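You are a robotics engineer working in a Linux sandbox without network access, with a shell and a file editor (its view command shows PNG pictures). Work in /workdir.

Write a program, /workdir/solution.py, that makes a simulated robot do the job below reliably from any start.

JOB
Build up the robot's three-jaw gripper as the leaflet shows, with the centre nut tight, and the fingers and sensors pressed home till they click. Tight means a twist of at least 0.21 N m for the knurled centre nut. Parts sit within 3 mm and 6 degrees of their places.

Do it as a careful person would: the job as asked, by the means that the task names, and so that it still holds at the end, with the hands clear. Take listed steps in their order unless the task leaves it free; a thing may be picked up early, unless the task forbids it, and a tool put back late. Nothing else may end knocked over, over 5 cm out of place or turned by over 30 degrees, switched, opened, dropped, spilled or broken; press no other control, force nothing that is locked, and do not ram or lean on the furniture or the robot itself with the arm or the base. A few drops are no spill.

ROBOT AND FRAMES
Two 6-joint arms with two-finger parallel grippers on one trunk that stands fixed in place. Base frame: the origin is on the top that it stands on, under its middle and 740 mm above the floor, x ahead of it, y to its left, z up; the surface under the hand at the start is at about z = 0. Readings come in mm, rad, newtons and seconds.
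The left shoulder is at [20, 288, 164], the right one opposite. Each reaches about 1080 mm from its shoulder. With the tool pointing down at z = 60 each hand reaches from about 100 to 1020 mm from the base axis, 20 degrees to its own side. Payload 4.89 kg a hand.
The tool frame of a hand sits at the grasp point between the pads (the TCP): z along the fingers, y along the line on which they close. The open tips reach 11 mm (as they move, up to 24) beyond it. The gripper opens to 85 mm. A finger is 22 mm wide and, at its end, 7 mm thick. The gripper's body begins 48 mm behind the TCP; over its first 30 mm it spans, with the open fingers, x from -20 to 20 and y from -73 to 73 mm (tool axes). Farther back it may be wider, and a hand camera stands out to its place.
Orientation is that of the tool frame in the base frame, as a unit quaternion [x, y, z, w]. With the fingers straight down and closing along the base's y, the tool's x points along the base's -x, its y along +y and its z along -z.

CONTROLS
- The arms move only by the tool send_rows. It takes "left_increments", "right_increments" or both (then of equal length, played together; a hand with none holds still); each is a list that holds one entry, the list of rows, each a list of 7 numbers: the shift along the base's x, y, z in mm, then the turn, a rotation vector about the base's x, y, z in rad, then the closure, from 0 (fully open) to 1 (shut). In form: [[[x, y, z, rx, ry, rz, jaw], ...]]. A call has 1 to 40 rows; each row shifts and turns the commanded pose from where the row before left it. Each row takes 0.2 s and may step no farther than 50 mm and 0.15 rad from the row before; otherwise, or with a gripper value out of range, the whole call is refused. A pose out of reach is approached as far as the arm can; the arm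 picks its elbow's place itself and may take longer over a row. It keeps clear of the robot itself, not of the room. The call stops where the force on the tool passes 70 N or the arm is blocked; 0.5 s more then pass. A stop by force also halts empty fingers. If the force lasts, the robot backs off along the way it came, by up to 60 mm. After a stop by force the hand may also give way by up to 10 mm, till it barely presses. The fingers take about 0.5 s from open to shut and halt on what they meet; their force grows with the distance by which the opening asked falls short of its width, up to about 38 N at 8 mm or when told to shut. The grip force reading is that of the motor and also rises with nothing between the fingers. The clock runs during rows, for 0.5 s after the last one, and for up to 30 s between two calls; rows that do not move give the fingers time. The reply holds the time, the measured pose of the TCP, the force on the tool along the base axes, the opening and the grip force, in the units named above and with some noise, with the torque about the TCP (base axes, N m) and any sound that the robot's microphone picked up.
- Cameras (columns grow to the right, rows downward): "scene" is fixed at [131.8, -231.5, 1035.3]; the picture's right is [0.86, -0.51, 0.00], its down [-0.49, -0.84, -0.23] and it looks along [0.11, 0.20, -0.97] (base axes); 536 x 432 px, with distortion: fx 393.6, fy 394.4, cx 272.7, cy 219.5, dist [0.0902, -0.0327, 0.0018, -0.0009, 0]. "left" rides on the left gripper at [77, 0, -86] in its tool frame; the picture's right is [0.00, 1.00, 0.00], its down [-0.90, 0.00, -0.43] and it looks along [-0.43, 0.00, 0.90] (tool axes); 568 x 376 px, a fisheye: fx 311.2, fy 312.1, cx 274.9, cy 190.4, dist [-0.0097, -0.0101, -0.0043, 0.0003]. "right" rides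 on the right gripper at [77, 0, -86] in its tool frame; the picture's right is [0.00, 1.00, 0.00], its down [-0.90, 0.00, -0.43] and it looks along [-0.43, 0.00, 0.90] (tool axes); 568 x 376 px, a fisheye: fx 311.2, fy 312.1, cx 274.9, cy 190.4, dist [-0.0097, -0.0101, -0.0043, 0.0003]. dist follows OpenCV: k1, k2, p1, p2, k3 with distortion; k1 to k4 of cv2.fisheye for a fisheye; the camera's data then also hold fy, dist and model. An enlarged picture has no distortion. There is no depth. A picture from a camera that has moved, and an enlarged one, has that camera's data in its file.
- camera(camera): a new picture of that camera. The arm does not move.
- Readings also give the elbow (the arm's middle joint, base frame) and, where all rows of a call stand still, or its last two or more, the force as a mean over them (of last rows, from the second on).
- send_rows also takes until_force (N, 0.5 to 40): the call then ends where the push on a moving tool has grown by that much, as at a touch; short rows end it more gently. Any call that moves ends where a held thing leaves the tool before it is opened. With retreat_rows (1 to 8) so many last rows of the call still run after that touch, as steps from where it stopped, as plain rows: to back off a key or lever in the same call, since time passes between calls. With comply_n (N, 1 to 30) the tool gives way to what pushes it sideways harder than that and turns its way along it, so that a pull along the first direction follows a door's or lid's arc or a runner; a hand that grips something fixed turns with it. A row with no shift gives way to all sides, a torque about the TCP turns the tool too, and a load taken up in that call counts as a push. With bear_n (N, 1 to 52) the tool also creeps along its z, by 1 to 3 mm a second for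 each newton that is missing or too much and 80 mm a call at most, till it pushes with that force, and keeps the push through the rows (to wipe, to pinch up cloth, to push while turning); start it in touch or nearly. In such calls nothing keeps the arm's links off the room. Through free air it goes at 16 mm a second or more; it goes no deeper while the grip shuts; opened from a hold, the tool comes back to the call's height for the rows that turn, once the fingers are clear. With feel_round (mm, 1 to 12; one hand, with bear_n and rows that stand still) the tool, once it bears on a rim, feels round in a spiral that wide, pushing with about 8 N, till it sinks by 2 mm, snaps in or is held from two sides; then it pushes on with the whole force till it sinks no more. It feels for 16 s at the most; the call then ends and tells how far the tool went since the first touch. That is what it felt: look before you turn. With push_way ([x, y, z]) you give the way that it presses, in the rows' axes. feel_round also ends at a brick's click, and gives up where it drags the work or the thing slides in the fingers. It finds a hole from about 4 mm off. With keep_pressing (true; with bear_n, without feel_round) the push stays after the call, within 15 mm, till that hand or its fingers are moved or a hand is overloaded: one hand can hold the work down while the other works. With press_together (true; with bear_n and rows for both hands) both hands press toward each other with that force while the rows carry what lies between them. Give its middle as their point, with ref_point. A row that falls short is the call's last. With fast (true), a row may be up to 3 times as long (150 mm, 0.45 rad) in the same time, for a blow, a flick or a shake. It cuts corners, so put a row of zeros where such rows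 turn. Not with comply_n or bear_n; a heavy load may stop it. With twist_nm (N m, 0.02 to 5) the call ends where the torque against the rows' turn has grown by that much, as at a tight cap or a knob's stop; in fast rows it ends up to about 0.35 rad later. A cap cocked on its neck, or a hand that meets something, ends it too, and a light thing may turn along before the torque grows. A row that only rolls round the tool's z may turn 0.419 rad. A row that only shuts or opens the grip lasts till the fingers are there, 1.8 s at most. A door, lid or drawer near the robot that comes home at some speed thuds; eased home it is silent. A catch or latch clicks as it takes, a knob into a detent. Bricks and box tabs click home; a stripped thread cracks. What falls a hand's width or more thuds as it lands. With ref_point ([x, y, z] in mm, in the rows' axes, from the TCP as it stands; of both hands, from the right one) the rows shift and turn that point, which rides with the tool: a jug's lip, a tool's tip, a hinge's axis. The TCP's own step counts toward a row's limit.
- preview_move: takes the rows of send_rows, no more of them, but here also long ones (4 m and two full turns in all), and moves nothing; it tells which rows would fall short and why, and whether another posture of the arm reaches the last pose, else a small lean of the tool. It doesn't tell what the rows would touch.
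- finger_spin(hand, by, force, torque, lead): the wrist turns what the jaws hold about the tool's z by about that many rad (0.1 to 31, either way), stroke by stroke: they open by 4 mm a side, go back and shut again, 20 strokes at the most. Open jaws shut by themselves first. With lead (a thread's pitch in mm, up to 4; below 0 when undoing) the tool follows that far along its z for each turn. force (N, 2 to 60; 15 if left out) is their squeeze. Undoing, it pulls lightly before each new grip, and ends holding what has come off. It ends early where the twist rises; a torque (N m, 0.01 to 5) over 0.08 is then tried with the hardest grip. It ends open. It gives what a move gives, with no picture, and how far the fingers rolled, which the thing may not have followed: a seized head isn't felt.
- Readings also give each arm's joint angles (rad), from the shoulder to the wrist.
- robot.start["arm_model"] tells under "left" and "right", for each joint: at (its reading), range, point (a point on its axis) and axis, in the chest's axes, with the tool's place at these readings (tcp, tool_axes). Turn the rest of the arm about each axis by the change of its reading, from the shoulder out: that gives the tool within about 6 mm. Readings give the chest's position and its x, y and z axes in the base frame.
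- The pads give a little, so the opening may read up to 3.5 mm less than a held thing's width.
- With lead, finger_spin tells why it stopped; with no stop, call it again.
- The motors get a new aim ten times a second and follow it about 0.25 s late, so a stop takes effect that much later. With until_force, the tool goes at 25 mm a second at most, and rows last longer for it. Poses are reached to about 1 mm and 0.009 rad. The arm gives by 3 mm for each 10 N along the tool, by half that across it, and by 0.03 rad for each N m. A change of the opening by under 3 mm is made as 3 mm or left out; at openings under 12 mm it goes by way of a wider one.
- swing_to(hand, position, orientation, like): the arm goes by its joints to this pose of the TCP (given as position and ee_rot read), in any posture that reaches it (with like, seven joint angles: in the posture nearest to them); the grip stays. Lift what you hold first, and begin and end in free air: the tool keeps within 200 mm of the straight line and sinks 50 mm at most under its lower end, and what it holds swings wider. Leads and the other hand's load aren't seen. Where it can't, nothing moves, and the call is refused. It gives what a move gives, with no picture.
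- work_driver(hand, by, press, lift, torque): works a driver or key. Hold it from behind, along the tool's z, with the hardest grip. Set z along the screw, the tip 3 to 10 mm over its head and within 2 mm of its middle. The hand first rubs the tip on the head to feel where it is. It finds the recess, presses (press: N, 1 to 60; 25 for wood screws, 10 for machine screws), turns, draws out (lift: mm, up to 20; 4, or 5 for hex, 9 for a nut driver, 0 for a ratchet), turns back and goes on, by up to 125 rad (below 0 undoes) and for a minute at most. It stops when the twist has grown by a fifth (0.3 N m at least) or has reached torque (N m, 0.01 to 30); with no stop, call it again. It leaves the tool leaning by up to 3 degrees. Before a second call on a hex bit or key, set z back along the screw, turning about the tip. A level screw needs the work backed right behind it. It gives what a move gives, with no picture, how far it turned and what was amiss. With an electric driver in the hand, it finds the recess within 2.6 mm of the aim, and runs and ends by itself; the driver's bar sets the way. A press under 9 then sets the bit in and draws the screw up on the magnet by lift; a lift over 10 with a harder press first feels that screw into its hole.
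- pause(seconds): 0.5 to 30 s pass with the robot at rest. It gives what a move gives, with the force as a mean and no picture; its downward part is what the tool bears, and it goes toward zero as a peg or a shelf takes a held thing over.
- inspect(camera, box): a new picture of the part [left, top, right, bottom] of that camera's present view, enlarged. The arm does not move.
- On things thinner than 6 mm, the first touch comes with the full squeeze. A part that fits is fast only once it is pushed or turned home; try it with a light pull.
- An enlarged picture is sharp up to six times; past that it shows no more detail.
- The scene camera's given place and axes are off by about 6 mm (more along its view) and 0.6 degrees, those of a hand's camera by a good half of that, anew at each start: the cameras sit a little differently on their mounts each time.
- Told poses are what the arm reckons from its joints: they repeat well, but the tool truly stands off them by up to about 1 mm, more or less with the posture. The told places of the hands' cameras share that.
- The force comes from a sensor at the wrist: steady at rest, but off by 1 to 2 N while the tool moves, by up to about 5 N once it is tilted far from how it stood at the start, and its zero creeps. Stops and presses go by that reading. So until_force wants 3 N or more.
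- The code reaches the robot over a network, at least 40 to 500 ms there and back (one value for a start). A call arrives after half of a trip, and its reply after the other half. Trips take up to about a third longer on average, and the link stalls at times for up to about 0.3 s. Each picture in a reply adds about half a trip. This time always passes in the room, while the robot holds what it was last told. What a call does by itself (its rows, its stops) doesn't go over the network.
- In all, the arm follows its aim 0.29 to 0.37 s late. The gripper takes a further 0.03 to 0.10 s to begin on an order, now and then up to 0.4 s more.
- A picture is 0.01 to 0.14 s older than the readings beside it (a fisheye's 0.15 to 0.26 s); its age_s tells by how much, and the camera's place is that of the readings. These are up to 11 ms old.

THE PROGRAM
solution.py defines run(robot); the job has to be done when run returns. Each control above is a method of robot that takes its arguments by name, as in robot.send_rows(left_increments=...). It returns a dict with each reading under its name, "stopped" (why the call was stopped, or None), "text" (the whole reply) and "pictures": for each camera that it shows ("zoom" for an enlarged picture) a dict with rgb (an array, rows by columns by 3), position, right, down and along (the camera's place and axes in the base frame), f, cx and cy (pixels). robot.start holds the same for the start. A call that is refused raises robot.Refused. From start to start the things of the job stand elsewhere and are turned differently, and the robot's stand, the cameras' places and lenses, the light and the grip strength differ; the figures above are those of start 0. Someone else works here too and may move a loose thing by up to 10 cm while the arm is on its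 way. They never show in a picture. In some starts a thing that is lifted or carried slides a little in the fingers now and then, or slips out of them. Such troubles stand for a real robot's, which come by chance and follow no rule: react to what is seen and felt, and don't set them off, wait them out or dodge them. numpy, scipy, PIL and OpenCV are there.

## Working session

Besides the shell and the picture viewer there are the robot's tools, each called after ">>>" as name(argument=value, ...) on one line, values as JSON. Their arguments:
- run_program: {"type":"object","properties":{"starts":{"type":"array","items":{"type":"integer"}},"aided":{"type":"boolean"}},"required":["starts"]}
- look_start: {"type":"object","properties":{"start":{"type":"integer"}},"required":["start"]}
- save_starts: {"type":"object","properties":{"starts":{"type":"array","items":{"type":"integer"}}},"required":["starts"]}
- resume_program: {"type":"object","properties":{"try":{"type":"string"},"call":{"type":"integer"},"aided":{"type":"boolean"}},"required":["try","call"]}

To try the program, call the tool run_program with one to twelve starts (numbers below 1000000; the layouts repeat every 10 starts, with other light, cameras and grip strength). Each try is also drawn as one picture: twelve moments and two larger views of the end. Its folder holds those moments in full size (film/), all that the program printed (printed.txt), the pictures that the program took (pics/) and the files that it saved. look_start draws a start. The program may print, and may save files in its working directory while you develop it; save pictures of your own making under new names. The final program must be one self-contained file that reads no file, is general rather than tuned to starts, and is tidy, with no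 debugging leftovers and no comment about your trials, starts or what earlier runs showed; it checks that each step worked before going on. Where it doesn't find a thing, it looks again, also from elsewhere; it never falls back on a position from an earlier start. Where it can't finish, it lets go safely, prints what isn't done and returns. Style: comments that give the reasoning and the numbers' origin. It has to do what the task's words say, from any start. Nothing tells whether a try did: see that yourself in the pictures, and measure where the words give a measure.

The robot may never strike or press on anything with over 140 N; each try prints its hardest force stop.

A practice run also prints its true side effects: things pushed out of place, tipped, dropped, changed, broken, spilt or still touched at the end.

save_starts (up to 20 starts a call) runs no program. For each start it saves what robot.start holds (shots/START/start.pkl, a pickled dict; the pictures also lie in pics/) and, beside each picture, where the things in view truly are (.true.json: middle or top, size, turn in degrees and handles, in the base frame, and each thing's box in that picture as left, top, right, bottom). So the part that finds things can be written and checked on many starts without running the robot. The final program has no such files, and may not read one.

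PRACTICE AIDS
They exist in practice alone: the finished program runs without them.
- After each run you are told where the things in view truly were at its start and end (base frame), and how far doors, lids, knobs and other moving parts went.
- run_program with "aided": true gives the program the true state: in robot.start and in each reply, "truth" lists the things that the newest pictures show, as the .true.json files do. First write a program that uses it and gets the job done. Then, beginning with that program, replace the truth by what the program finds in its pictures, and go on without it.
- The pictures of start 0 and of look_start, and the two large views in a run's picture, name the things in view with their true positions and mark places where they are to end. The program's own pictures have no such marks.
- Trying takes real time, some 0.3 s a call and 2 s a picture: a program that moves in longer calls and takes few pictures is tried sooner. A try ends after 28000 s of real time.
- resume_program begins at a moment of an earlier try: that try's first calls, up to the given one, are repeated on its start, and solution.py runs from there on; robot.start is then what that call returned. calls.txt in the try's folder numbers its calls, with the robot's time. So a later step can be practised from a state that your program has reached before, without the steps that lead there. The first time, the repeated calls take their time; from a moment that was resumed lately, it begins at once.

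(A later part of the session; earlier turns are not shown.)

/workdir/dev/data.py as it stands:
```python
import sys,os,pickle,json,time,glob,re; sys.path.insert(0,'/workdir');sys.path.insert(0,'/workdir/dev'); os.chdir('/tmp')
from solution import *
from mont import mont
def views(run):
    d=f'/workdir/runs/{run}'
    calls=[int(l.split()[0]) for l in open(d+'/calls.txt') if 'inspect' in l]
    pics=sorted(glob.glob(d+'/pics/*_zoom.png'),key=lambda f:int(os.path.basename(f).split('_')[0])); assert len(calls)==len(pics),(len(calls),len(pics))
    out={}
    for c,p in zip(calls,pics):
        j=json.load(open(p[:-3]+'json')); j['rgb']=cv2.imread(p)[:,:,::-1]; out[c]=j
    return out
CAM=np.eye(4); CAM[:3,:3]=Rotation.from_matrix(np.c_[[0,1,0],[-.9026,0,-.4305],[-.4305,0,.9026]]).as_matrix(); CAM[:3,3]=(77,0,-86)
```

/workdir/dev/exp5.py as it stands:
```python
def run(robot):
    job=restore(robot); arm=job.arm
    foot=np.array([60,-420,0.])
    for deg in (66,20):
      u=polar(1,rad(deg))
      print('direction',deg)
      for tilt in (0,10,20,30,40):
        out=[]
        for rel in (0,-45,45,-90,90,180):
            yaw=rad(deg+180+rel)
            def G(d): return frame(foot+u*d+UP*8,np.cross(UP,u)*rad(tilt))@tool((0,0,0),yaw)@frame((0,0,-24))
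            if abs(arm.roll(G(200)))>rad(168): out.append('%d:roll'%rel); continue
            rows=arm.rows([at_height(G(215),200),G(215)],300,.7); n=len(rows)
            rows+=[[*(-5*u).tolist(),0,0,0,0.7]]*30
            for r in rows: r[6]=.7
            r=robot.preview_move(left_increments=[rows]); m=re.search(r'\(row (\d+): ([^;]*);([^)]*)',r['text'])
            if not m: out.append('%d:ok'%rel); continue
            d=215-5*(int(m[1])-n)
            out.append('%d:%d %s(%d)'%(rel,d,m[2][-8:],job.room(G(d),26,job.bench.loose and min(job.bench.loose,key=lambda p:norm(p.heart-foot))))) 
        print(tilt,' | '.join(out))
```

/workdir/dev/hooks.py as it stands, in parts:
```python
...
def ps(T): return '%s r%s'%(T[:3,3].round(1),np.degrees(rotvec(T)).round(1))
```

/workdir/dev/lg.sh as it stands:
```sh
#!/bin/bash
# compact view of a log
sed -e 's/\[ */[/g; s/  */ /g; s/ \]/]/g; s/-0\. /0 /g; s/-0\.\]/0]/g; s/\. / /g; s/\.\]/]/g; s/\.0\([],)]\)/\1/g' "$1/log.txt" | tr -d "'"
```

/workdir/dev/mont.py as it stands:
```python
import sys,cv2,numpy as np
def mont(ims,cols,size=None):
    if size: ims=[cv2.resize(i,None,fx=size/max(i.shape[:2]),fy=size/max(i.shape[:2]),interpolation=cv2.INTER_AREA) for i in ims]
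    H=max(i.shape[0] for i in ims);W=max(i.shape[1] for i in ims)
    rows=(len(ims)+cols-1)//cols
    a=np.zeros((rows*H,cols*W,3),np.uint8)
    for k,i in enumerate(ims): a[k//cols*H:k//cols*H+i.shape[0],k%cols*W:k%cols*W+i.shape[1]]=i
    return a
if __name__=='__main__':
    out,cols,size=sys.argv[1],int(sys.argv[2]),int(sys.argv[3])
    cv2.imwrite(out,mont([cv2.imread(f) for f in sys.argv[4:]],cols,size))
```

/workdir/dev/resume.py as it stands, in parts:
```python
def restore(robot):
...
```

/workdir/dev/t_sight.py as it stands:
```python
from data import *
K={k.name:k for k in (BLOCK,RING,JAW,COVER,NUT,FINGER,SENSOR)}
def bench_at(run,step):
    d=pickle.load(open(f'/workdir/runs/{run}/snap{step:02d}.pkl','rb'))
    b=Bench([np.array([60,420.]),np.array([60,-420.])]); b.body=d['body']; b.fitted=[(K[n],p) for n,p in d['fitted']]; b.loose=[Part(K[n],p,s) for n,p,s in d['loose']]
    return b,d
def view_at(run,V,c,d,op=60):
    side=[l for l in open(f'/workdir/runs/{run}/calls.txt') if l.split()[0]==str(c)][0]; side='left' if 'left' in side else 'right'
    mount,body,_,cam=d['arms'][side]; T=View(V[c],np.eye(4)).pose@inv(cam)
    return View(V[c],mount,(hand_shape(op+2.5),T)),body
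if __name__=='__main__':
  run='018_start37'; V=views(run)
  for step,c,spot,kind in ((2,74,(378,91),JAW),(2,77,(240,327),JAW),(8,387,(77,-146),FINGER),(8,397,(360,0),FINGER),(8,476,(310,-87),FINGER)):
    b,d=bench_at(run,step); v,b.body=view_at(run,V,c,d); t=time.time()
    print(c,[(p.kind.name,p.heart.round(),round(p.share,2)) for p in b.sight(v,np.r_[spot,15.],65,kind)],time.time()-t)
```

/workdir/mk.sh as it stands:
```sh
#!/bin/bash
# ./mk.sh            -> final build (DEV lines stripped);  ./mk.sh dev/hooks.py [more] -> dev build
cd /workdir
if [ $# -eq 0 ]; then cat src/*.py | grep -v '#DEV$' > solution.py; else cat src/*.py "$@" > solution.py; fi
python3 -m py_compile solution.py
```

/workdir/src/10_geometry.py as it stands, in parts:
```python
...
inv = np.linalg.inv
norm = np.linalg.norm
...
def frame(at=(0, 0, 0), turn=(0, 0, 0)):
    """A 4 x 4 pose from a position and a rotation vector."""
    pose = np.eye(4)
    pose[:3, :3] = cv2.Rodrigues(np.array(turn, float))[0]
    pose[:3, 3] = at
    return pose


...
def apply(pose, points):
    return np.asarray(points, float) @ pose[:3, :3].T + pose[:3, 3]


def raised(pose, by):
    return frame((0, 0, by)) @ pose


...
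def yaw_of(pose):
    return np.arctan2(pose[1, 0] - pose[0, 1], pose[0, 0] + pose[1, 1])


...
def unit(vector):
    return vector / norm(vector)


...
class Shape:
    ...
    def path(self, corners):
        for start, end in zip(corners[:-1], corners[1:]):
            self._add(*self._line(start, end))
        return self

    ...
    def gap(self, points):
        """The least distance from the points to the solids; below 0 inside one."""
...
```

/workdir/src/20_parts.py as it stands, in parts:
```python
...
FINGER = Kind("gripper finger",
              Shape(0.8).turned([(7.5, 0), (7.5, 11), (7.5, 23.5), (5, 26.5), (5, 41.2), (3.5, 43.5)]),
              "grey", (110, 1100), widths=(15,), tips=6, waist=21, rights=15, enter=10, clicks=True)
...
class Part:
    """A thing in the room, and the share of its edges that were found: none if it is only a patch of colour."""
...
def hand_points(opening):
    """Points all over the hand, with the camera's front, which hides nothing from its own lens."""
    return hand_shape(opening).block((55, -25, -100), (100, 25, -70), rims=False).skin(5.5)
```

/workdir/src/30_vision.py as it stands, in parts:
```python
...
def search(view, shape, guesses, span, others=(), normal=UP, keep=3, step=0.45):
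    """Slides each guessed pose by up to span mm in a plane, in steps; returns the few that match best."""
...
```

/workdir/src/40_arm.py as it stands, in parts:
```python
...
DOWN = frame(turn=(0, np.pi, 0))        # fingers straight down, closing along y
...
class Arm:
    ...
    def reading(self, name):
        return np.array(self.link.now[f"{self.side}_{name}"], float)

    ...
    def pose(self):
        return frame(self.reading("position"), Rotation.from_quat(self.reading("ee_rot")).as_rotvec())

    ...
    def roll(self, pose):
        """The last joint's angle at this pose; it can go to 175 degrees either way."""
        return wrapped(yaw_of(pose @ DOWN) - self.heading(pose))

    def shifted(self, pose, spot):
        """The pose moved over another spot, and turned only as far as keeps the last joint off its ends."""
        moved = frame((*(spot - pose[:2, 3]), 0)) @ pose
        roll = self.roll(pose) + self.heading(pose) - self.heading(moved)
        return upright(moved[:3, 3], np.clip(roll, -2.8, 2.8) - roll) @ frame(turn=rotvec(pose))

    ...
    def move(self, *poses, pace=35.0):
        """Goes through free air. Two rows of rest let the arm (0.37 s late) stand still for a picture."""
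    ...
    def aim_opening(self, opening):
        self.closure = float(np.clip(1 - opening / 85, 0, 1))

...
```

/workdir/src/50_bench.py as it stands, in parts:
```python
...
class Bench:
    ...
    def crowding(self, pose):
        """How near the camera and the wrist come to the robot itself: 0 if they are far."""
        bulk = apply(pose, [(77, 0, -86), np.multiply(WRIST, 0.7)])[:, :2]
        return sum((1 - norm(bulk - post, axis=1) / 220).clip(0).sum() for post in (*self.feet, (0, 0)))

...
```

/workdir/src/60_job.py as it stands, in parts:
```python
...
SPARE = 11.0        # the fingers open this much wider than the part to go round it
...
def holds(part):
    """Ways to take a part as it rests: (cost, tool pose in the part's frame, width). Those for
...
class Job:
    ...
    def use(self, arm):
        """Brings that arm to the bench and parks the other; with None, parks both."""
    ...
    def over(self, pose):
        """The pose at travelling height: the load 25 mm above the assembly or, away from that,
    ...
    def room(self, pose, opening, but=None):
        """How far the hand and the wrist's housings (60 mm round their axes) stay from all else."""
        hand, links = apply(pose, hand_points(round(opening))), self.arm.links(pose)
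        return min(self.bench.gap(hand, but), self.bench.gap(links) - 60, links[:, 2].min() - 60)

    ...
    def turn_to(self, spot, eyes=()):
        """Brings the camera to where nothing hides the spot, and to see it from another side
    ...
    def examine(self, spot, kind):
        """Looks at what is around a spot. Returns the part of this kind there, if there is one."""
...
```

```bash
cd /workdir; dev/lg.sh runs/026_start53 | sed -n '/=== step 5/,/=== step 6/p' | grep -v 'in hand' | cut -c1-170 | head -16; echo ...; dev/lg.sh runs/026_start53 | sed -n '/=== step 7/,$p' | cut -c1-420 | uniq -c | head -30; ls runs/026_start53/snap1* | head -4
```

```text
=== step 5 call 133 t=266 real=492
 sight [(nut, [102, 114, 9], 1)]
centre nut right table [101.5 113.4 0.1] r[0 0 0] 1.0 hold [5.6 3.3 31.3] r[-20.9 -5.6 -148.7] lean -16 w 28.0
 gripped 27.5 33.8 [0.2 0.7 0.5] [-0.2 -0.4 -0.4] r[-0.1 -0.1 -0.3]
 ref [0.3 0 0] swing [-0.4 0 0.1] 0.88
SETBACK the centre nut has to be put down for a better hold call 144
 slide [0.2 0 0.6] swing [0 0 0] 0.87
 set down [199.9 120 -0.6] r[-0.4 0 -30.1] tilt 0 height -0.6
 seated [-1.4 -0.5 0] r[0 0 0] 0.14
 seated [-3.9 -1.4 0] r[0 0 0] 0.16
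 seated [-3.8 -2.5 0] r[-0.1 0 0] 0.21
 sight []
 sight [(nut, [200, 119, 10], 0.75)]
 study centre nut [200.5 119.6 0.4] r[0 0 0] centre [200.5 119.6 9.4] tilt 0 0.96 standing 0.96 call 172
 TRUE []
centre nut right table [200.3 119.6 0.1] r[0 0 0] 1.0 hold [0 0 29.2] r[0 0 120] lean 0 w 28.0
...
      1 === step 7 call 226 t=603 real=1045
      1  sight [(finger, [105, -320, 23], 0.9)]
      2  preview: the arm would meet the robots body
      2  preview: the arm would meet the other arm
      2  preview: the arm would meet the robots body
      1  #237 t=614 send_rows: stops so far: 1 | stopped in row 8 (left hand): the arm was blocked (arm near the robots body); the commanded pose is now the measured one
      1 SETBACK stopped in row 8 (left hand): the arm was blocked (arm near the robots body); the commanded pose is now the measured one call 237
      1  #238 t=616 send_rows: stops so far: 1
      1  #240 t=621 send_rows: stops so far: 1
      1  seated [-3.2 -1.3 0] r[0.3 0 0] 0.18
      1  #243 t=630 send_rows: stops so far: 1
      1  seated [0.4 0.3 0] r[0.1 0 0] 0.16
      1  #246 t=635 send_rows: stops so far: 1
      1  seated [-2.3 1 0] r[0.1 0.1 0] 0.14
      1  #249 t=639 send_rows: stops so far: 1
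      1  sight []
      1  #252 t=647 send_rows: stops so far: 1
      1  sight [(finger, [106, -320, 23], 0.9)]
      2  preview: the arm would meet the robots body
      1  #257 t=653 send_rows: stops so far: 1
      1 gripper finger left table [105.8 -320 0.1] r[-0.1 0.1 0] 0.97 hold [0 6.7 32.3] r[-12.6 -12.6 -89.4] lean -16 w 15.0
      1  #259 t=655 send_rows: stops so far: 1
      1  #260 t=657 send_rows: stops so far: 1
      1  #261 t=658 send_rows: stops so far: 1
      1  gripped 14.9 33.7 [0 0.5 0.3] [0.3 0.2 0] r[-0.2 -0.2 0.2]
      1  in hand [1.3 -0.2 -0.5] r[0 -0.1 0] 0.79 14.9
      1  ref [0.5 0 -0.1] swing [0 -0.1 0] 0.79
      1  #263 t=660 send_rows: left hand out of reach, approached as far as the arm can: row 3 (row 3: the arm would meet the robots body; short by 6.0 mm and 0.0 rad) | stops so far: 1
      1  #264 t=661 send_rows: left hand out of reach, approached as far as the arm can: row 1 (row 1: the arm would meet the robots body; short by 7.0 mm and 0.0 rad) | stops so far: 1
      1  #265 t=662 send_rows: left hand out of reach, approached as far as the arm can: row 1 (row 1: the arm would meet the robots body; short by 7.0 mm and 0.0 rad) | stops so far: 1
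runs/026_start53/snap1144.pkl
runs/026_start53/snap1237.pkl
runs/026_start53/snap1265.pkl
runs/026_start53/snap1318.pkl
```

View /workdir/runs/026_start53/film.png

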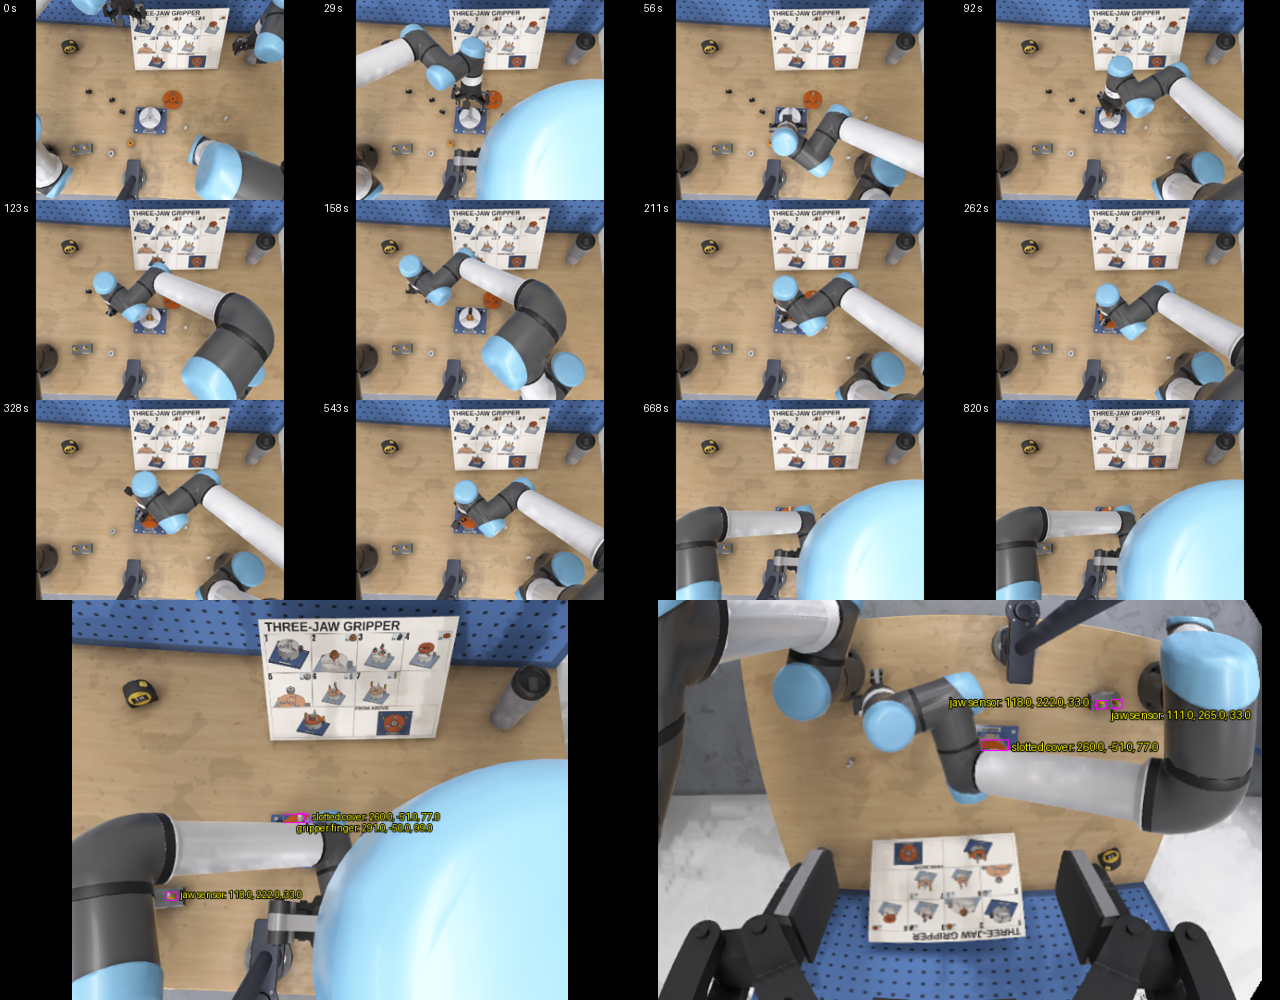

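```bash
cd /workdir && cat > dev/t_foot.py <<'E'
from t_sight import *
class R:
    class Refused(Exception): pass
def job_at(run,step,side=None):
    b,d=bench_at(run,step); b.furniture.boxes=d.get('boxes',b.furniture.boxes)
    r=R(); r.start={'arm_model':{s:{'point':[[60,y,0]]} for s,y in (('left',420),('right',-420))},'pictures':{s:dict(json.load(open(f'/workdir/runs/{run}/pics/000_{s}.json')),rgb=np.zeros((376,568,3),np.uint8)) for s in ('left','right')}}
    for s in ('left','right'): r.start[s+'_position']=[300,0,300]; r.start[s+'_ee_rot']=[0,1,0,0]; r.start[s+'_opening']=15
    j=Job(r); j.bench=b; j.arm=[a for a in j.arms if a.side==(side or d['arm'])][0]
    return j,d
if __name__=='__main__':
    j,d=job_at('026_start53',1265)
    part=Part(FINGER,d['load'][1]); T=part.pose@inv(d['load'][2])
    g=lambda T,o: j.bench.furniture.gap(apply(T,hand_points(o)))
    print('used',ps(T@DOWN),g(T,26),g(T,0),j.bench.crowding(T),np.degrees(j.arm.roll(T)))
    rows=[]
    for cost,hold,w in holds(part):
        P=part.pose@hold; room=j.room(P,w+SPARE)
        if room>.5: rows.append((round(cost-min(room,10)/5+2*j.bench.crowding(P),2),round(np.degrees(yaw_of(P@DOWN))),round(np.degrees(np.arcsin(P[2,0]))),round(cost,1),round(room,1),round(g(P,26),1),round(np.degrees(j.arm.roll(P)))))
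    for r in sorted(rows)[:22]: print(*r)
E
python3 dev/t_foot.py; sed -n '/=== step 7/,$p' runs/026_start53/log.txt | grep -c preview
```

```text
used [ 104.7 -313.5   32.4] r[-12.7 -12.9 -89.5] 15.397667929202285 15.561699362404624 0.3194778388877876 -15.474777896477008
-0.5 -120 -16 0.9 21.7 21.7 -48
-0.43 -90 -16 0.9 15.4 15.4 -15
0.42 -150 -16 0.9 6.1 6.1 -80
1.41 -120 -30 3.3 18.3 23.3 -52
1.49 -150 -30 3.3 14.5 14.5 -85
3.38 -120 -16 4.9 28.6 28.6 -49
3.45 -90 -16 4.9 22.4 22.4 -16
3.53 -150 -16 4.9 13.1 13.1 -80
5.34 -120 -30 7.3 15.5 30.3 -53
5.43 -150 -30 7.3 20.7 20.7 -85
1152
```

```bash
cd /workdir && cat > dev/exp6.py <<'E'

def first_short(robot,arm,poses,pace=300,turn=.7):
    rows=arm.rows(poses,pace,turn)[:40]
    r=robot.preview_move(left_increments=[rows]); m=re.search(r'\(row (\d+): ([^;]*);([^)]*)',r['text'])
    if not m: return 'ok'
    p=arm.pose[:3,3]+np.sum(np.array(rows)[:int(m[1]),:3],0)
    return 'row %s/%d at %s %s %s'%(m[1],len(rows),p.round(),m[2][-10:],m[3][:22])
def run(robot):
    job=restore(robot); job.use(job.arms[0]); arm=job.arm
    spot=np.array([105,-320,15.]); job.turn_to(spot); part=job.examine(spot,FINGER)
    print(ps(arm.pose@DOWN),arm.reading('joint angles'))
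    rows=[]
    for cost,hold,w in holds(part):
        P=part.pose@hold; room=job.room(P,w+SPARE,but=part)
        if room>.5: rows.append((cost-min(room,10)/5+2*job.bench.crowding(P),P))
    arm.aim_opening(26); u=unit(np.array([60-105,-420+320,0.]))
    routes={}
    for c,P in sorted(rows,key=lambda r:r[0]):
        start,end=job.over(arm.pose),job.over(P); stop=end[:2,3]
        route=[start,*(job.over(arm.shifted(p,stop)) for p in (start,end)),end,P]
        key=(round(np.degrees(yaw_of(P@DOWN))),round(np.degrees(np.arcsin(P[2,0]))))
        print(round(c,1),key,'gap',round(job.bench.furniture.gap(apply(P,hand_points(26))),1),first_short(robot,arm,route),'| fine',first_short(robot,arm,route,12,.3))
        out=[]
        for h in (0,15,30,50,80,120,160):
            Q=frame(-40*u)@raised(P,h); rr=arm.rows([frame(-40*u)@start,frame(-40*u)@end,Q],300,.7); n=len(rr)
            rr+=[[*(2.5*u).tolist(),0,0,0,arm.closure]]*(40-n)
            r=robot.preview_move(left_increments=[rr]); m=re.search(r'\(row (\d+): ([^;]*);([^)]*)',r['text'])
            out.append('%d:%s'%(h,'%.0f%s'%(2.5*(int(m[1])-n-1)-40,m[2][-4:-3].replace(' ','a')) if m else 'ok'))
        print('     margin',' '.join(out))
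        routes.setdefault(key,P)
    route=job.route(routes[(-120,-30)])
    for p in route: print('  via',ps(p@DOWN))
    try: arm.move(*route[:-1],raised(route[-1],50))
    except Setback as e: print(e)
    print(ps(arm.pose@DOWN),arm.reading('joint angles'),arm.reading('elbow'))
E
python3 dev/mkresume.py 026_start53 7 && ./mk.sh dev/hooks.py dev/resume.py dev/exp6.py; for s in 58 60 52; do echo == $s; dev/lg.sh runs/026_start$s | grep -B7 -E 'SETBACK.*(no longer|not show|caught)' | grep -v 'in hand' | cut -c1-170; done
```

```text
026_start53 call 226 t 603.2
== 58
 body [0 0.1 -0.1] r[0 0 0] 0.49
 touch [0 0.2 1.6] r[0.2 -0.1 0.1] call 64
 seated [-1.6 -0.1 0] r[0 0.3 -0.6] 0.8
=== step 2 call 67 t=141 real=253
 sight [(jaw, [348, 160, 16], 0.72)]
base jaw right table [348.1 160.5 0] r[0.1 0 119.5] 0.96 hold [0 0 37.2] r[0 0 0] lean 0 w 10.0
 gripped 0.0 19.4 [0.1 0.9 -0.3] [0.3 0.7 -0.2] r[-0.1 -0.4 0.4]
SETBACK the base jaw was not caught properly call 80
--
 touch [0.3 0.3 15] r[0 0 0.1] call 166
 #167 t=326 send_rows: the right tool went since the first touch: [0.5, -1.8, -4.1] | stopped in row 2 (right hand): it sank and bears again, or is held from two sides; t
 pressed 10 [258.7 -3.8 110.5] [0.6 -0.3 -0.5]
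 felt [-0.4 0.8 5.9] r[-0.2 -2.1 0.1]
 seated [0 0 0] r[-0.4 0.4 1] 0.37
 seated [0.6 0 0] r[0.2 -0.2 -0.2] 0.47
 seated [0 -0.1 0] r[0.6 0.2 0.9] 0.4
SETBACK the slotted cover does not show in its place call 176
 seated [0.2 1.3 0] r[0.6 0.3 0.2] 0.38
 seated [-0.2 0 0] r[-0.1 -0.1 -1.7] 0.34
 seated [0.4 -0.3 0] r[-0.5 -0.1 -0.6] 0.4
 sight [(cover, [260, 6, 78], 0)]
 study slotted cover [258.3 1.5 75.3] r[5.7 2.6 -0.3] centre [258.7 0.6 84.4] tilt 6 0.91 standing 0.45 call 193
 TRUE []
slotted cover right table [258.4 2.5 73.2] r[5.7 2.6 -0.2] 0.53 hold [-1.5 -2.6 32.1] r[0 0 60] lean -4 w 34.0
SETBACK the slotted cover is no longer where it was call 196
 seated [0.1 0 0] r[-0.3 0.3 0.9] 0.37
 seated [0.4 0 0] r[-0.3 -0.5 0.3] 0.43
 seated [0.2 0.1 0] r[0.6 0.2 0.5] 0.4
 sight [(cover, [265, 4, 78], 0)]
 study slotted cover [258.4 1.4 75] r[5.6 2.6 -0.2] centre [258.8 0.5 84.1] tilt 6 0.89 standing 0.46 call 211
 TRUE []
slotted cover right table [258.7 2.3 73.1] r[5.6 2.5 -0.3] 0.55 hold [-1.5 -2.6 32.1] r[0 0 60] lean -4 w 34.0
SETBACK the slotted cover is no longer where it was call 214
== 60
 seated [4 2.3 0] r[0 0 0] 0.15
 seated [0.8 2.7 0] r[-0.1 -0.1 0] 0.21
 sight []
 sight [(nut, [190, 93, 9], 0.72)]
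 study centre nut [188.4 93.9 17.8] r[-115.2 137.9 -0.9] centre [188.5 93.8 8.8] tilt 179 0.65 standing 0.42 call 184
 TRUE []
centre nut right table [183.3 92.9 18.2] r[-115.2 138 -0.9] 0.17 hold [-4.5 2.4 -10.6] r[-158.6 42.7 49.5] lean -35 w 27.7
SETBACK the centre nut is no longer where it was call 187
== 52
 slide [-0.2 0.1 -1.7] swing [0 2.7 -0.5] 0.96
 body [-0.1 0 0.1] r[0 0 0] 0.81
 touch [-0.1 0.2 1.9] r[-0.3 0.1 0.1] call 122
 seated [-2 -0.1 0] r[-0.6 0 -0.2] 0.71
=== step 3 call 125 t=250 real=438
 sight [(jaw, [207, 192, 16], 0.82)]
base jaw right table [211.4 190 0.1] r[0 0 118] 0.21 hold [0 0 37.2] r[0 0 0] lean 0 w 10.0
SETBACK the base jaw is no longer where it was call 131
```

```bash
cd /workdir && cat > dev/t_stats.py <<'E'
import re,glob,sys,numpy as np,subprocess
num=r'-?\d+\.?\d*'
f=lambda s:[float(x) for x in re.findall(num,s)]
allr=[];alls=[]
for run in sorted(sum((glob.glob('/workdir/runs/%s_*'%p) for p in sys.argv[1:]),[])):
    t=subprocess.run(['/workdir/dev/lg.sh',run],capture_output=True,text=True).stdout
    st=re.split(r'=== step ',t)[1:]; out=[]
    for k in (1,2,3):
        if len(st)<=k+1: continue
        L=st[k].strip().split('\n'); s=f([l for l in L if l.startswith(' seated')][-1]); sl=[l for l in L if l.startswith(' slide')]; tr=[l for l in L if l.startswith(' truth')]
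        r=''
        if tr:
            by=f(re.search(r'body (\[.*?\])',t)[1])[1]; by=round(by/50)*50; a=np.radians([0,120,-120][k-1]); P=np.array([f(x) for x in re.findall(r'\((\[.*?\])',tr[-1])])[:,:2]-(260,by)
            r=(P@(np.cos(a),np.sin(a)))[np.argmin(np.linalg.norm(P-30.7*np.array([np.cos(a),np.sin(a)]),axis=1))]-30.7; allr.append((s[0],r)); r='/%.1f'%r
        alls.append(s[0]); out.append('%.1f%s(%s)'%(s[0],r,'%.1f'%f(sl[-1])[2] if sl else ''))
    c=[(l.split()[0][0],f(l)[2]) for l in st[4].split('\n') if l.startswith((' touch',' felt'))] if len(st)>4 else []
    print(run[-2:],*out,' '.join('%s%.0f'%x for x in c))
print(np.mean(alls),np.std(alls)); 
if allr: a=np.array(allr); print(a.mean(0),a.std(0),np.std(a[:,0]-a[:,1]))
E
python3 dev/t_stats.py 018 019 026;  python3 dev/mont.py /tmp/m.png 3 600 $(ls runs/026_start58/o01[0-9]*_{seated,study0}.jpg | sort | sed -n '4,5p') runs/026_start58/o0193_study0.jpg runs/026_start60/o0184_study?.jpg runs/026_start60/o0187_table.jpg
```

```text
33 -0.2/0.3(-1.4) -2.0/-2.0(2.4) 1.1/0.7(0.9) t9 f0
36 0.2/0.3(-0.2) 0.6/0.7(2.0) -0.5/-0.7(2.9) t14 f0
37 -1.2/-0.7(1.0) -1.4/-0.7(-1.6) -1.5/-1.5(1.9) t13 f-0
38 -0.9/-0.7(-0.4) 1.0/1.5(1.8) 0.1/0.7(-0.2) t13 f-1
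39 -0.7/-0.7(-0.8) -1.3/-0.7(-2.1) 0.4/0.7(1.7) t-1
40 -1.0/-0.7(0.6) -1.9/-1.5(-2.7) -0.4/-0.7(0.8) t0
41 -0.9/-0.7(-0.6) -1.2/-0.7(-1.6) -1.9/-1.5(-2.3) t10 f6 t2
42 
43 0.2/0.3(0.5) 0.5/0.7(2.3) -0.6/-0.7(-1.2) 
44 
45 -0.6/-0.7(-0.8) 0.1/0.7(0.6) 0.7/0.7(1.0) t1
46 -1.3/-0.7(-1.4) 0.7/0.7(0.5) -0.3/0.2() t9 f0
47 1.1/0.3(0.8) -0.5/0.2(-0.5) -0.6/-0.7(2.3) 
48 -0.1/0.3(-0.6) -2.3/-1.5(-2.4) 
49 -1.4/-0.7(-0.8) -0.7/-0.7(-1.1) 0.8/0.7(1.7) 
50 -0.3/0.3(-4.6) 1.0/1.5(1.2) 0.3/0.7(2.2) t-0
51 -0.5(-0.1) -2.0(0.9) 0.7(1.9) t13 f0
52 0.0(0.1) -2.0(-1.7) -0.5(-0.6) t17 f9 t17 f9 t16 f2
53 -0.3(0.4) -1.3(-1.7) 1.2(1.3) t14 f0
54 0.6(1.9) -2.0(1.5) -1.1(0.7) t8 f8 t-0
55 0.2(1.5) 0.8(1.1) 0.4(1.1) t1
56 -0.9(-0.6) 0.5(1.9) -0.6(-0.6) t14 f0
57 0.3(0.6) 0.7(1.9) -0.3(0.7) t14 f1
58 -1.6(-1.5) -2.1(1.3) 0.7(1.5) t15 f6 t-0
59 -0.4(-0.6) -1.5(-1.6) 1.0(2.3) t-1
60 0.8(0.6) -2.1(1.4) -1.4(-1.8) t9 f1
-0.41690140845070417 0.9769146481225093
[-0.41219512 -0.17619237] [0.91789662 0.85894453] 0.3479853137151233
```

View /tmp/m.png

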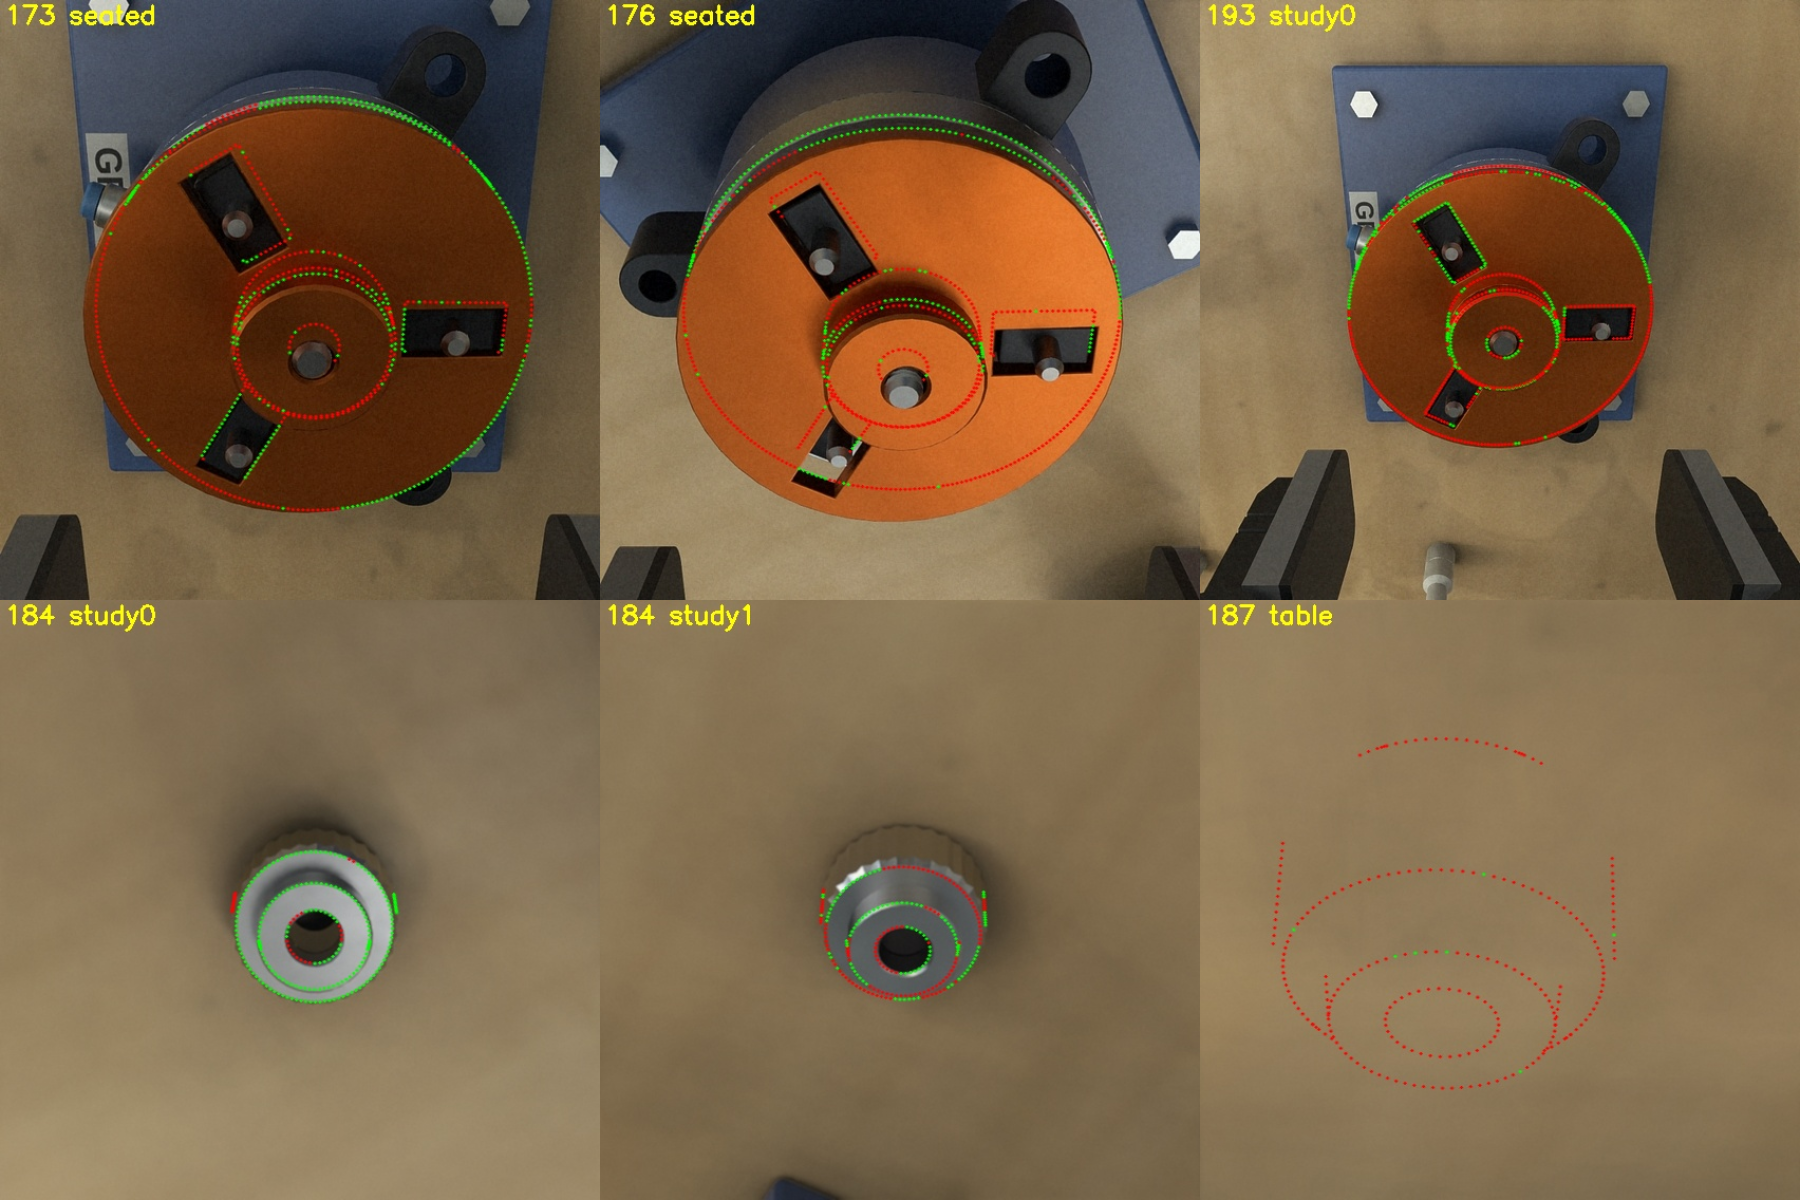

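>>> resume_program(try="026_start53", call=226)

```text
start 53: the program ran to its end; ended at 621 s after 95 calls; force stops 0; side effects: none; picture: runs/027_start53/film.png
truly, at the start (base frame, mm): bronze wedge ring middle [150.0, 32.0, 11.0], turned -120.0 degrees; base jaw middle [296.0, 88.0, 16.0], turned -117.0 degrees; base jaw middle [353.0, 143.0, 16.0], turned -68.0 degrees; base jaw middle [390.0, 260.0, 16.0], turned -93.0 degrees; slotted cover middle [372.0, -152.0, 9.0], turned -93.0 degrees; knurled centre nut middle [101.0, 114.0, 9.0], turned -93.0 degrees; gripper finger middle [233.0, -215.0, 22.0], turned -69.0 degrees; gripper finger middle [105.0, -319.0, 22.0], turned -61.0 degrees; gripper finger middle [287.0, -400.0, 22.0], turned -106.0 degrees; jaw sensor middle [111.0, 265.0, 33.0], turned -81.0 degrees; jaw sensor middle [118.0, 222.0, 33.0], turned -81.0 degrees; lid middle [615.0, -550.0, 160.0], turned -90.0 degrees; travel mug middle [615.0, -550.0, 77.0], turned -90.0 degrees; leaflet middle [629.0, -158.0, 133.0], turned -86.0 degrees
truly, at the end (base frame, mm): bronze wedge ring middle [260.0, -50.0, 67.0], turned -149.0 degrees; base jaw middle [291.0, -50.0, 72.0], turned 0.0 degrees; base jaw middle [245.0, -23.0, 72.0], turned 120.0 degrees; base jaw middle [244.0, -77.0, 72.0], turned 60.0 degrees; slotted cover middle [260.0, -51.0, 77.0], turned -90.0 degrees; gripper finger middle [291.0, -50.0, 99.0], turned 172.0 degrees; gripper finger middle [105.0, -319.0, 22.0], turned -61.0 degrees; gripper finger middle [287.0, -400.0, 22.0], turned -106.0 degrees; jaw sensor middle [111.0, 265.0, 33.0], turned -81.0 degrees; jaw sensor middle [118.0, 222.0, 33.0], turned -81.0 degrees
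[ 124.  -286.9  149. ] r[ -16.7   -9.7 -119.2] [ 1.22  0.48  0.    1.57  2.23  1.36 -0.86]
-0.5 (-120, -16) gap 21.4 row 5/5 at [ 109. -314.   32.] bot's body  short by 60.0 mm and  | fine row 13/17 at [ 109. -314.   79.] bot's body  short by 12.0 mm and 
     margin 0:5b 15:0b 30:0b 50:0b 80:ok 120:ok 160:ok
-0.4 (-90, -16) gap 15.5 ok | fine ok
     margin 0:5a 15:2a 30:2a 50:2a 80:10a 120:10a 160:8a
0.5 (-150, -16) gap 6.0 row 5/5 at [ 111. -316.   32.] bot's body  short by 64.0 mm and  | fine row 13/18 at [ 111. -316.   91.] bot's body  short by 7.0 mm and 0
     margin 0:-12b 15:-18b 30:-18b 50:-18b 80:12a 120:5a 160:10a
1.4 (-120, -30) gap 23.3 ok | fine ok
     margin 0:10b 15:2b 30:2b 50:2b 80:42a 120:28a 160:28a
1.5 (-150, -30) gap 14.6 row 6/6 at [ 116. -314.   33.] bot's body  short by 64.0 mm and  | fine row 14/19 at [ 116. -314.   91.] bot's body  short by 6.0 mm and 0
     margin 0:-8b 15:-15b 30:-15b 50:-15b 80:25a 120:8a 160:15a
3.4 (-120, -16) gap 28.3 ok | fine ok
     margin 0:12b 15:8b 30:8b 50:8b 80:ok 120:ok 160:ok
3.5 (-90, -16) gap 22.5 ok | fine ok
     margin 0:10a 15:8a 30:8a 50:8a 80:18a 120:18a 160:15a
3.5 (-150, -16) gap 12.9 row 5/5 at [ 118. -313.   32.] bot's body  short by 63.0 mm and  | fine row 13/18 at [ 118. -313.   91.] bot's body  short by 4.0 mm and 0
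     margin 0:-5b 15:-10b 30:-10b 50:-10b 80:20a 120:12a 160:18a
5.3 (-120, -30) gap 30.3 ok | fine ok
     margin 0:18b 15:10b 30:10b 50:10b 80:50a 120:35a 160:35a
5.4 (-150, -30) gap 20.8 row 6/6 at [ 122. -310.   33.] bot's body  short by 60.0 mm and  | fine row 15/19 at [ 122. -310.   80.] bot's body  short by 12.0 mm and 
     margin 0:0b 15:-8b 30:-8b 50:-8b 80:32a 120:15a 160:22a
  via [ 124.  -286.9  162.8] r[ -16.7   -9.7 -119.2]
  via [ 124.  -286.9  162.8] r[ -16.7   -9.7 -119.2]
  via [ 124.  -286.9  162.8] r[ -31.3  -18.  -116.8]
  via [ 111.8 -309.3  149.7] r[ -31.3  -18.  -116.8]
  via [ 111.8 -309.3   32.6] r[ -31.3  -18.  -116.8]
stopped in row 8 (left hand): the arm was blocked (arm near the robot's body); the commanded pose is now the measured one
[ 112.7 -309.2  135.6] r[ -31.3  -18.2 -116.9] [ 1.18  0.5   0.    1.68  2.52  1.16 -0.84] [132.  228.  536.9]
```

```bash
cd /workdir && cat > dev/t_pair.py <<'E'
from t_sight import *
out=[]
for run,step in [a.split(':') for a in sys.argv[1:]]:
    step=int(step); V=views(run); c0,c1=(pickle.load(open(f'/workdir/runs/{run}/snap{s:02d}.pkl','rb'))['call'] for s in (step,step+1))
    cs=[c for c in sorted(int(os.path.basename(f)[1:5]) for f in glob.glob(f'/workdir/runs/{run}/o*_hand.jpg')) if c0<c<=c1][-2:]
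    print(run,step,cs,[V[c]['rgb'].shape for c in cs],[round(V[c]['f']) for c in cs])
    out+=[f'/workdir/runs/{run}/o{c:04d}_hand.jpg' for c in cs]
mont('/tmp/m.png',out,2,900) if 0 else os.system('python3 /workdir/dev/mont.py /tmp/m.png 2 850 '+' '.join(out))
E
python3 dev/t_pair.py 026_start58:1 026_start59:3; dev/lg.sh runs/026_start58 | sed -n '/=== step 1 /,/=== step 2/p' | cut -c1-150;  dev/lg.sh runs/026_start59 | sed -n '/=== step 3 /,/=== step 4/p' | cut -c1-150; head -c 600 dev/t_ref5.py
```

```text
026_start58 1 [57, 61] [(568, 568, 3), (568, 568, 3)] [1178, 1178]
026_start59 3 [101, 106] [(568, 568, 3), (568, 568, 3)] [1208, 1208]
=== step 1 call 44 t=104 real=187
 sight [(jaw, [263, 102, 16], 0.88)]
base jaw right table [263.2 102.1 0] r[0.1 -0.1 70.9] 0.96 hold [0 0 37.2] r[0 0 0] lean 0 w 10.0
 gripped 9.9 24.2 [-0.3 0.2 0.2] [0.4 0.1 0.5] r[0 0 0.3]
 in hand [1.8 1.5 -2.4] r[-0.1 0.1 0.1] 0.87 9.9
 ref [-0.1 0 0] swing [0.1 0.1 -0.1] 0.87
 in hand [2 -1.4 -1.2] r[0.1 0.3 0] 0.83 9.9
 in hand [2 -1.4 -1.3] r[0.1 0.3 0] 0.85 9.9
 in hand [2.8 -1.5 -3.1] r[-0.1 1.7 -0.1] 0.83 9.9
 slide [-0.2 -0.1 -1.5] swing [-0.1 0.2 -0.1] 0.83
 body [0 0.1 -0.1] r[0 0 0] 0.49
 touch [0 0.2 1.6] r[0.2 -0.1 0.1] call 64
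 seated [-1.6 -0.1 0] r[0 0.3 -0.6] 0.8
=== step 2 call 67 t=141 real=253
=== step 3 call 91 t=203 real=347
 sight [(jaw, [332, 296, 16], 0.81)]
base jaw right table [332.1 295.7 0] r[-0.1 0 99.3] 0.95 hold [0 0 37.2] r[0 0 180] lean 0 w 10.0
 gripped 9.9 30.8 [0.4 0 0.3] [0.1 -0.4 0.3] r[0.2 0.1 0.1]
 in hand [-1.5 0.7 -2.2] r[0.2 -0.1 -0.7] 0.74 9.9
 ref [0 0 0] swing [0.2 0.1 0.9] 0.74
 in hand [0.9 0.6 -0.8] r[0.5 0 -0.4] 0.77 9.9
 in hand [1 0.6 -0.7] r[0.5 0 -0.4] 0.79 9.9
 in hand [-0.5 0.5 -4.2] r[0.2 -2.6 0.5] 0.9 9.9
 slide [0.2 0 2.3] swing [0 2.6 -0.9] 0.9
 body [-0.3 -0.1 0] r[0 0 0] 0.7
 touch [-0.3 0.1 -1.8] r[0 -0.3 0] call 109
 seated [1 -0.2 0] r[0.2 0.1 0.7] 0.81
=== step 4 call 112 t=245 real=423
from t_ref import *
LOOSE=(2,1.5,1,.7,.5,.5)
for run in sys.argv[1:]:
    o=[]; t=time.time()
    for c,kind,v,T,known,op,lifted in cases(run):
        if tilt_of(known)>.3 or not (lifted or c==258): continue
        pads=T@frame((0,0,tip_reach(op)-5)); sight=pads[:3,:3].T@unit(pads[:3,3]-v.eye)
        F=[]
        for swings,slides,sg in (([0],[0],.006),([0],[-6,-3,3,6,9,12,15,18],.006),([-48,-42,-36,-30,-24,-18,-12,-6,6,12,18,24,30,36,42,48],range(-6,19,4),.1)):
            G=[raised(pads@frame(turn=(0,rad(a),0))@inv(pads)@known,-z) for a in swings for z in slides]
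            p,s=locate(v,
```

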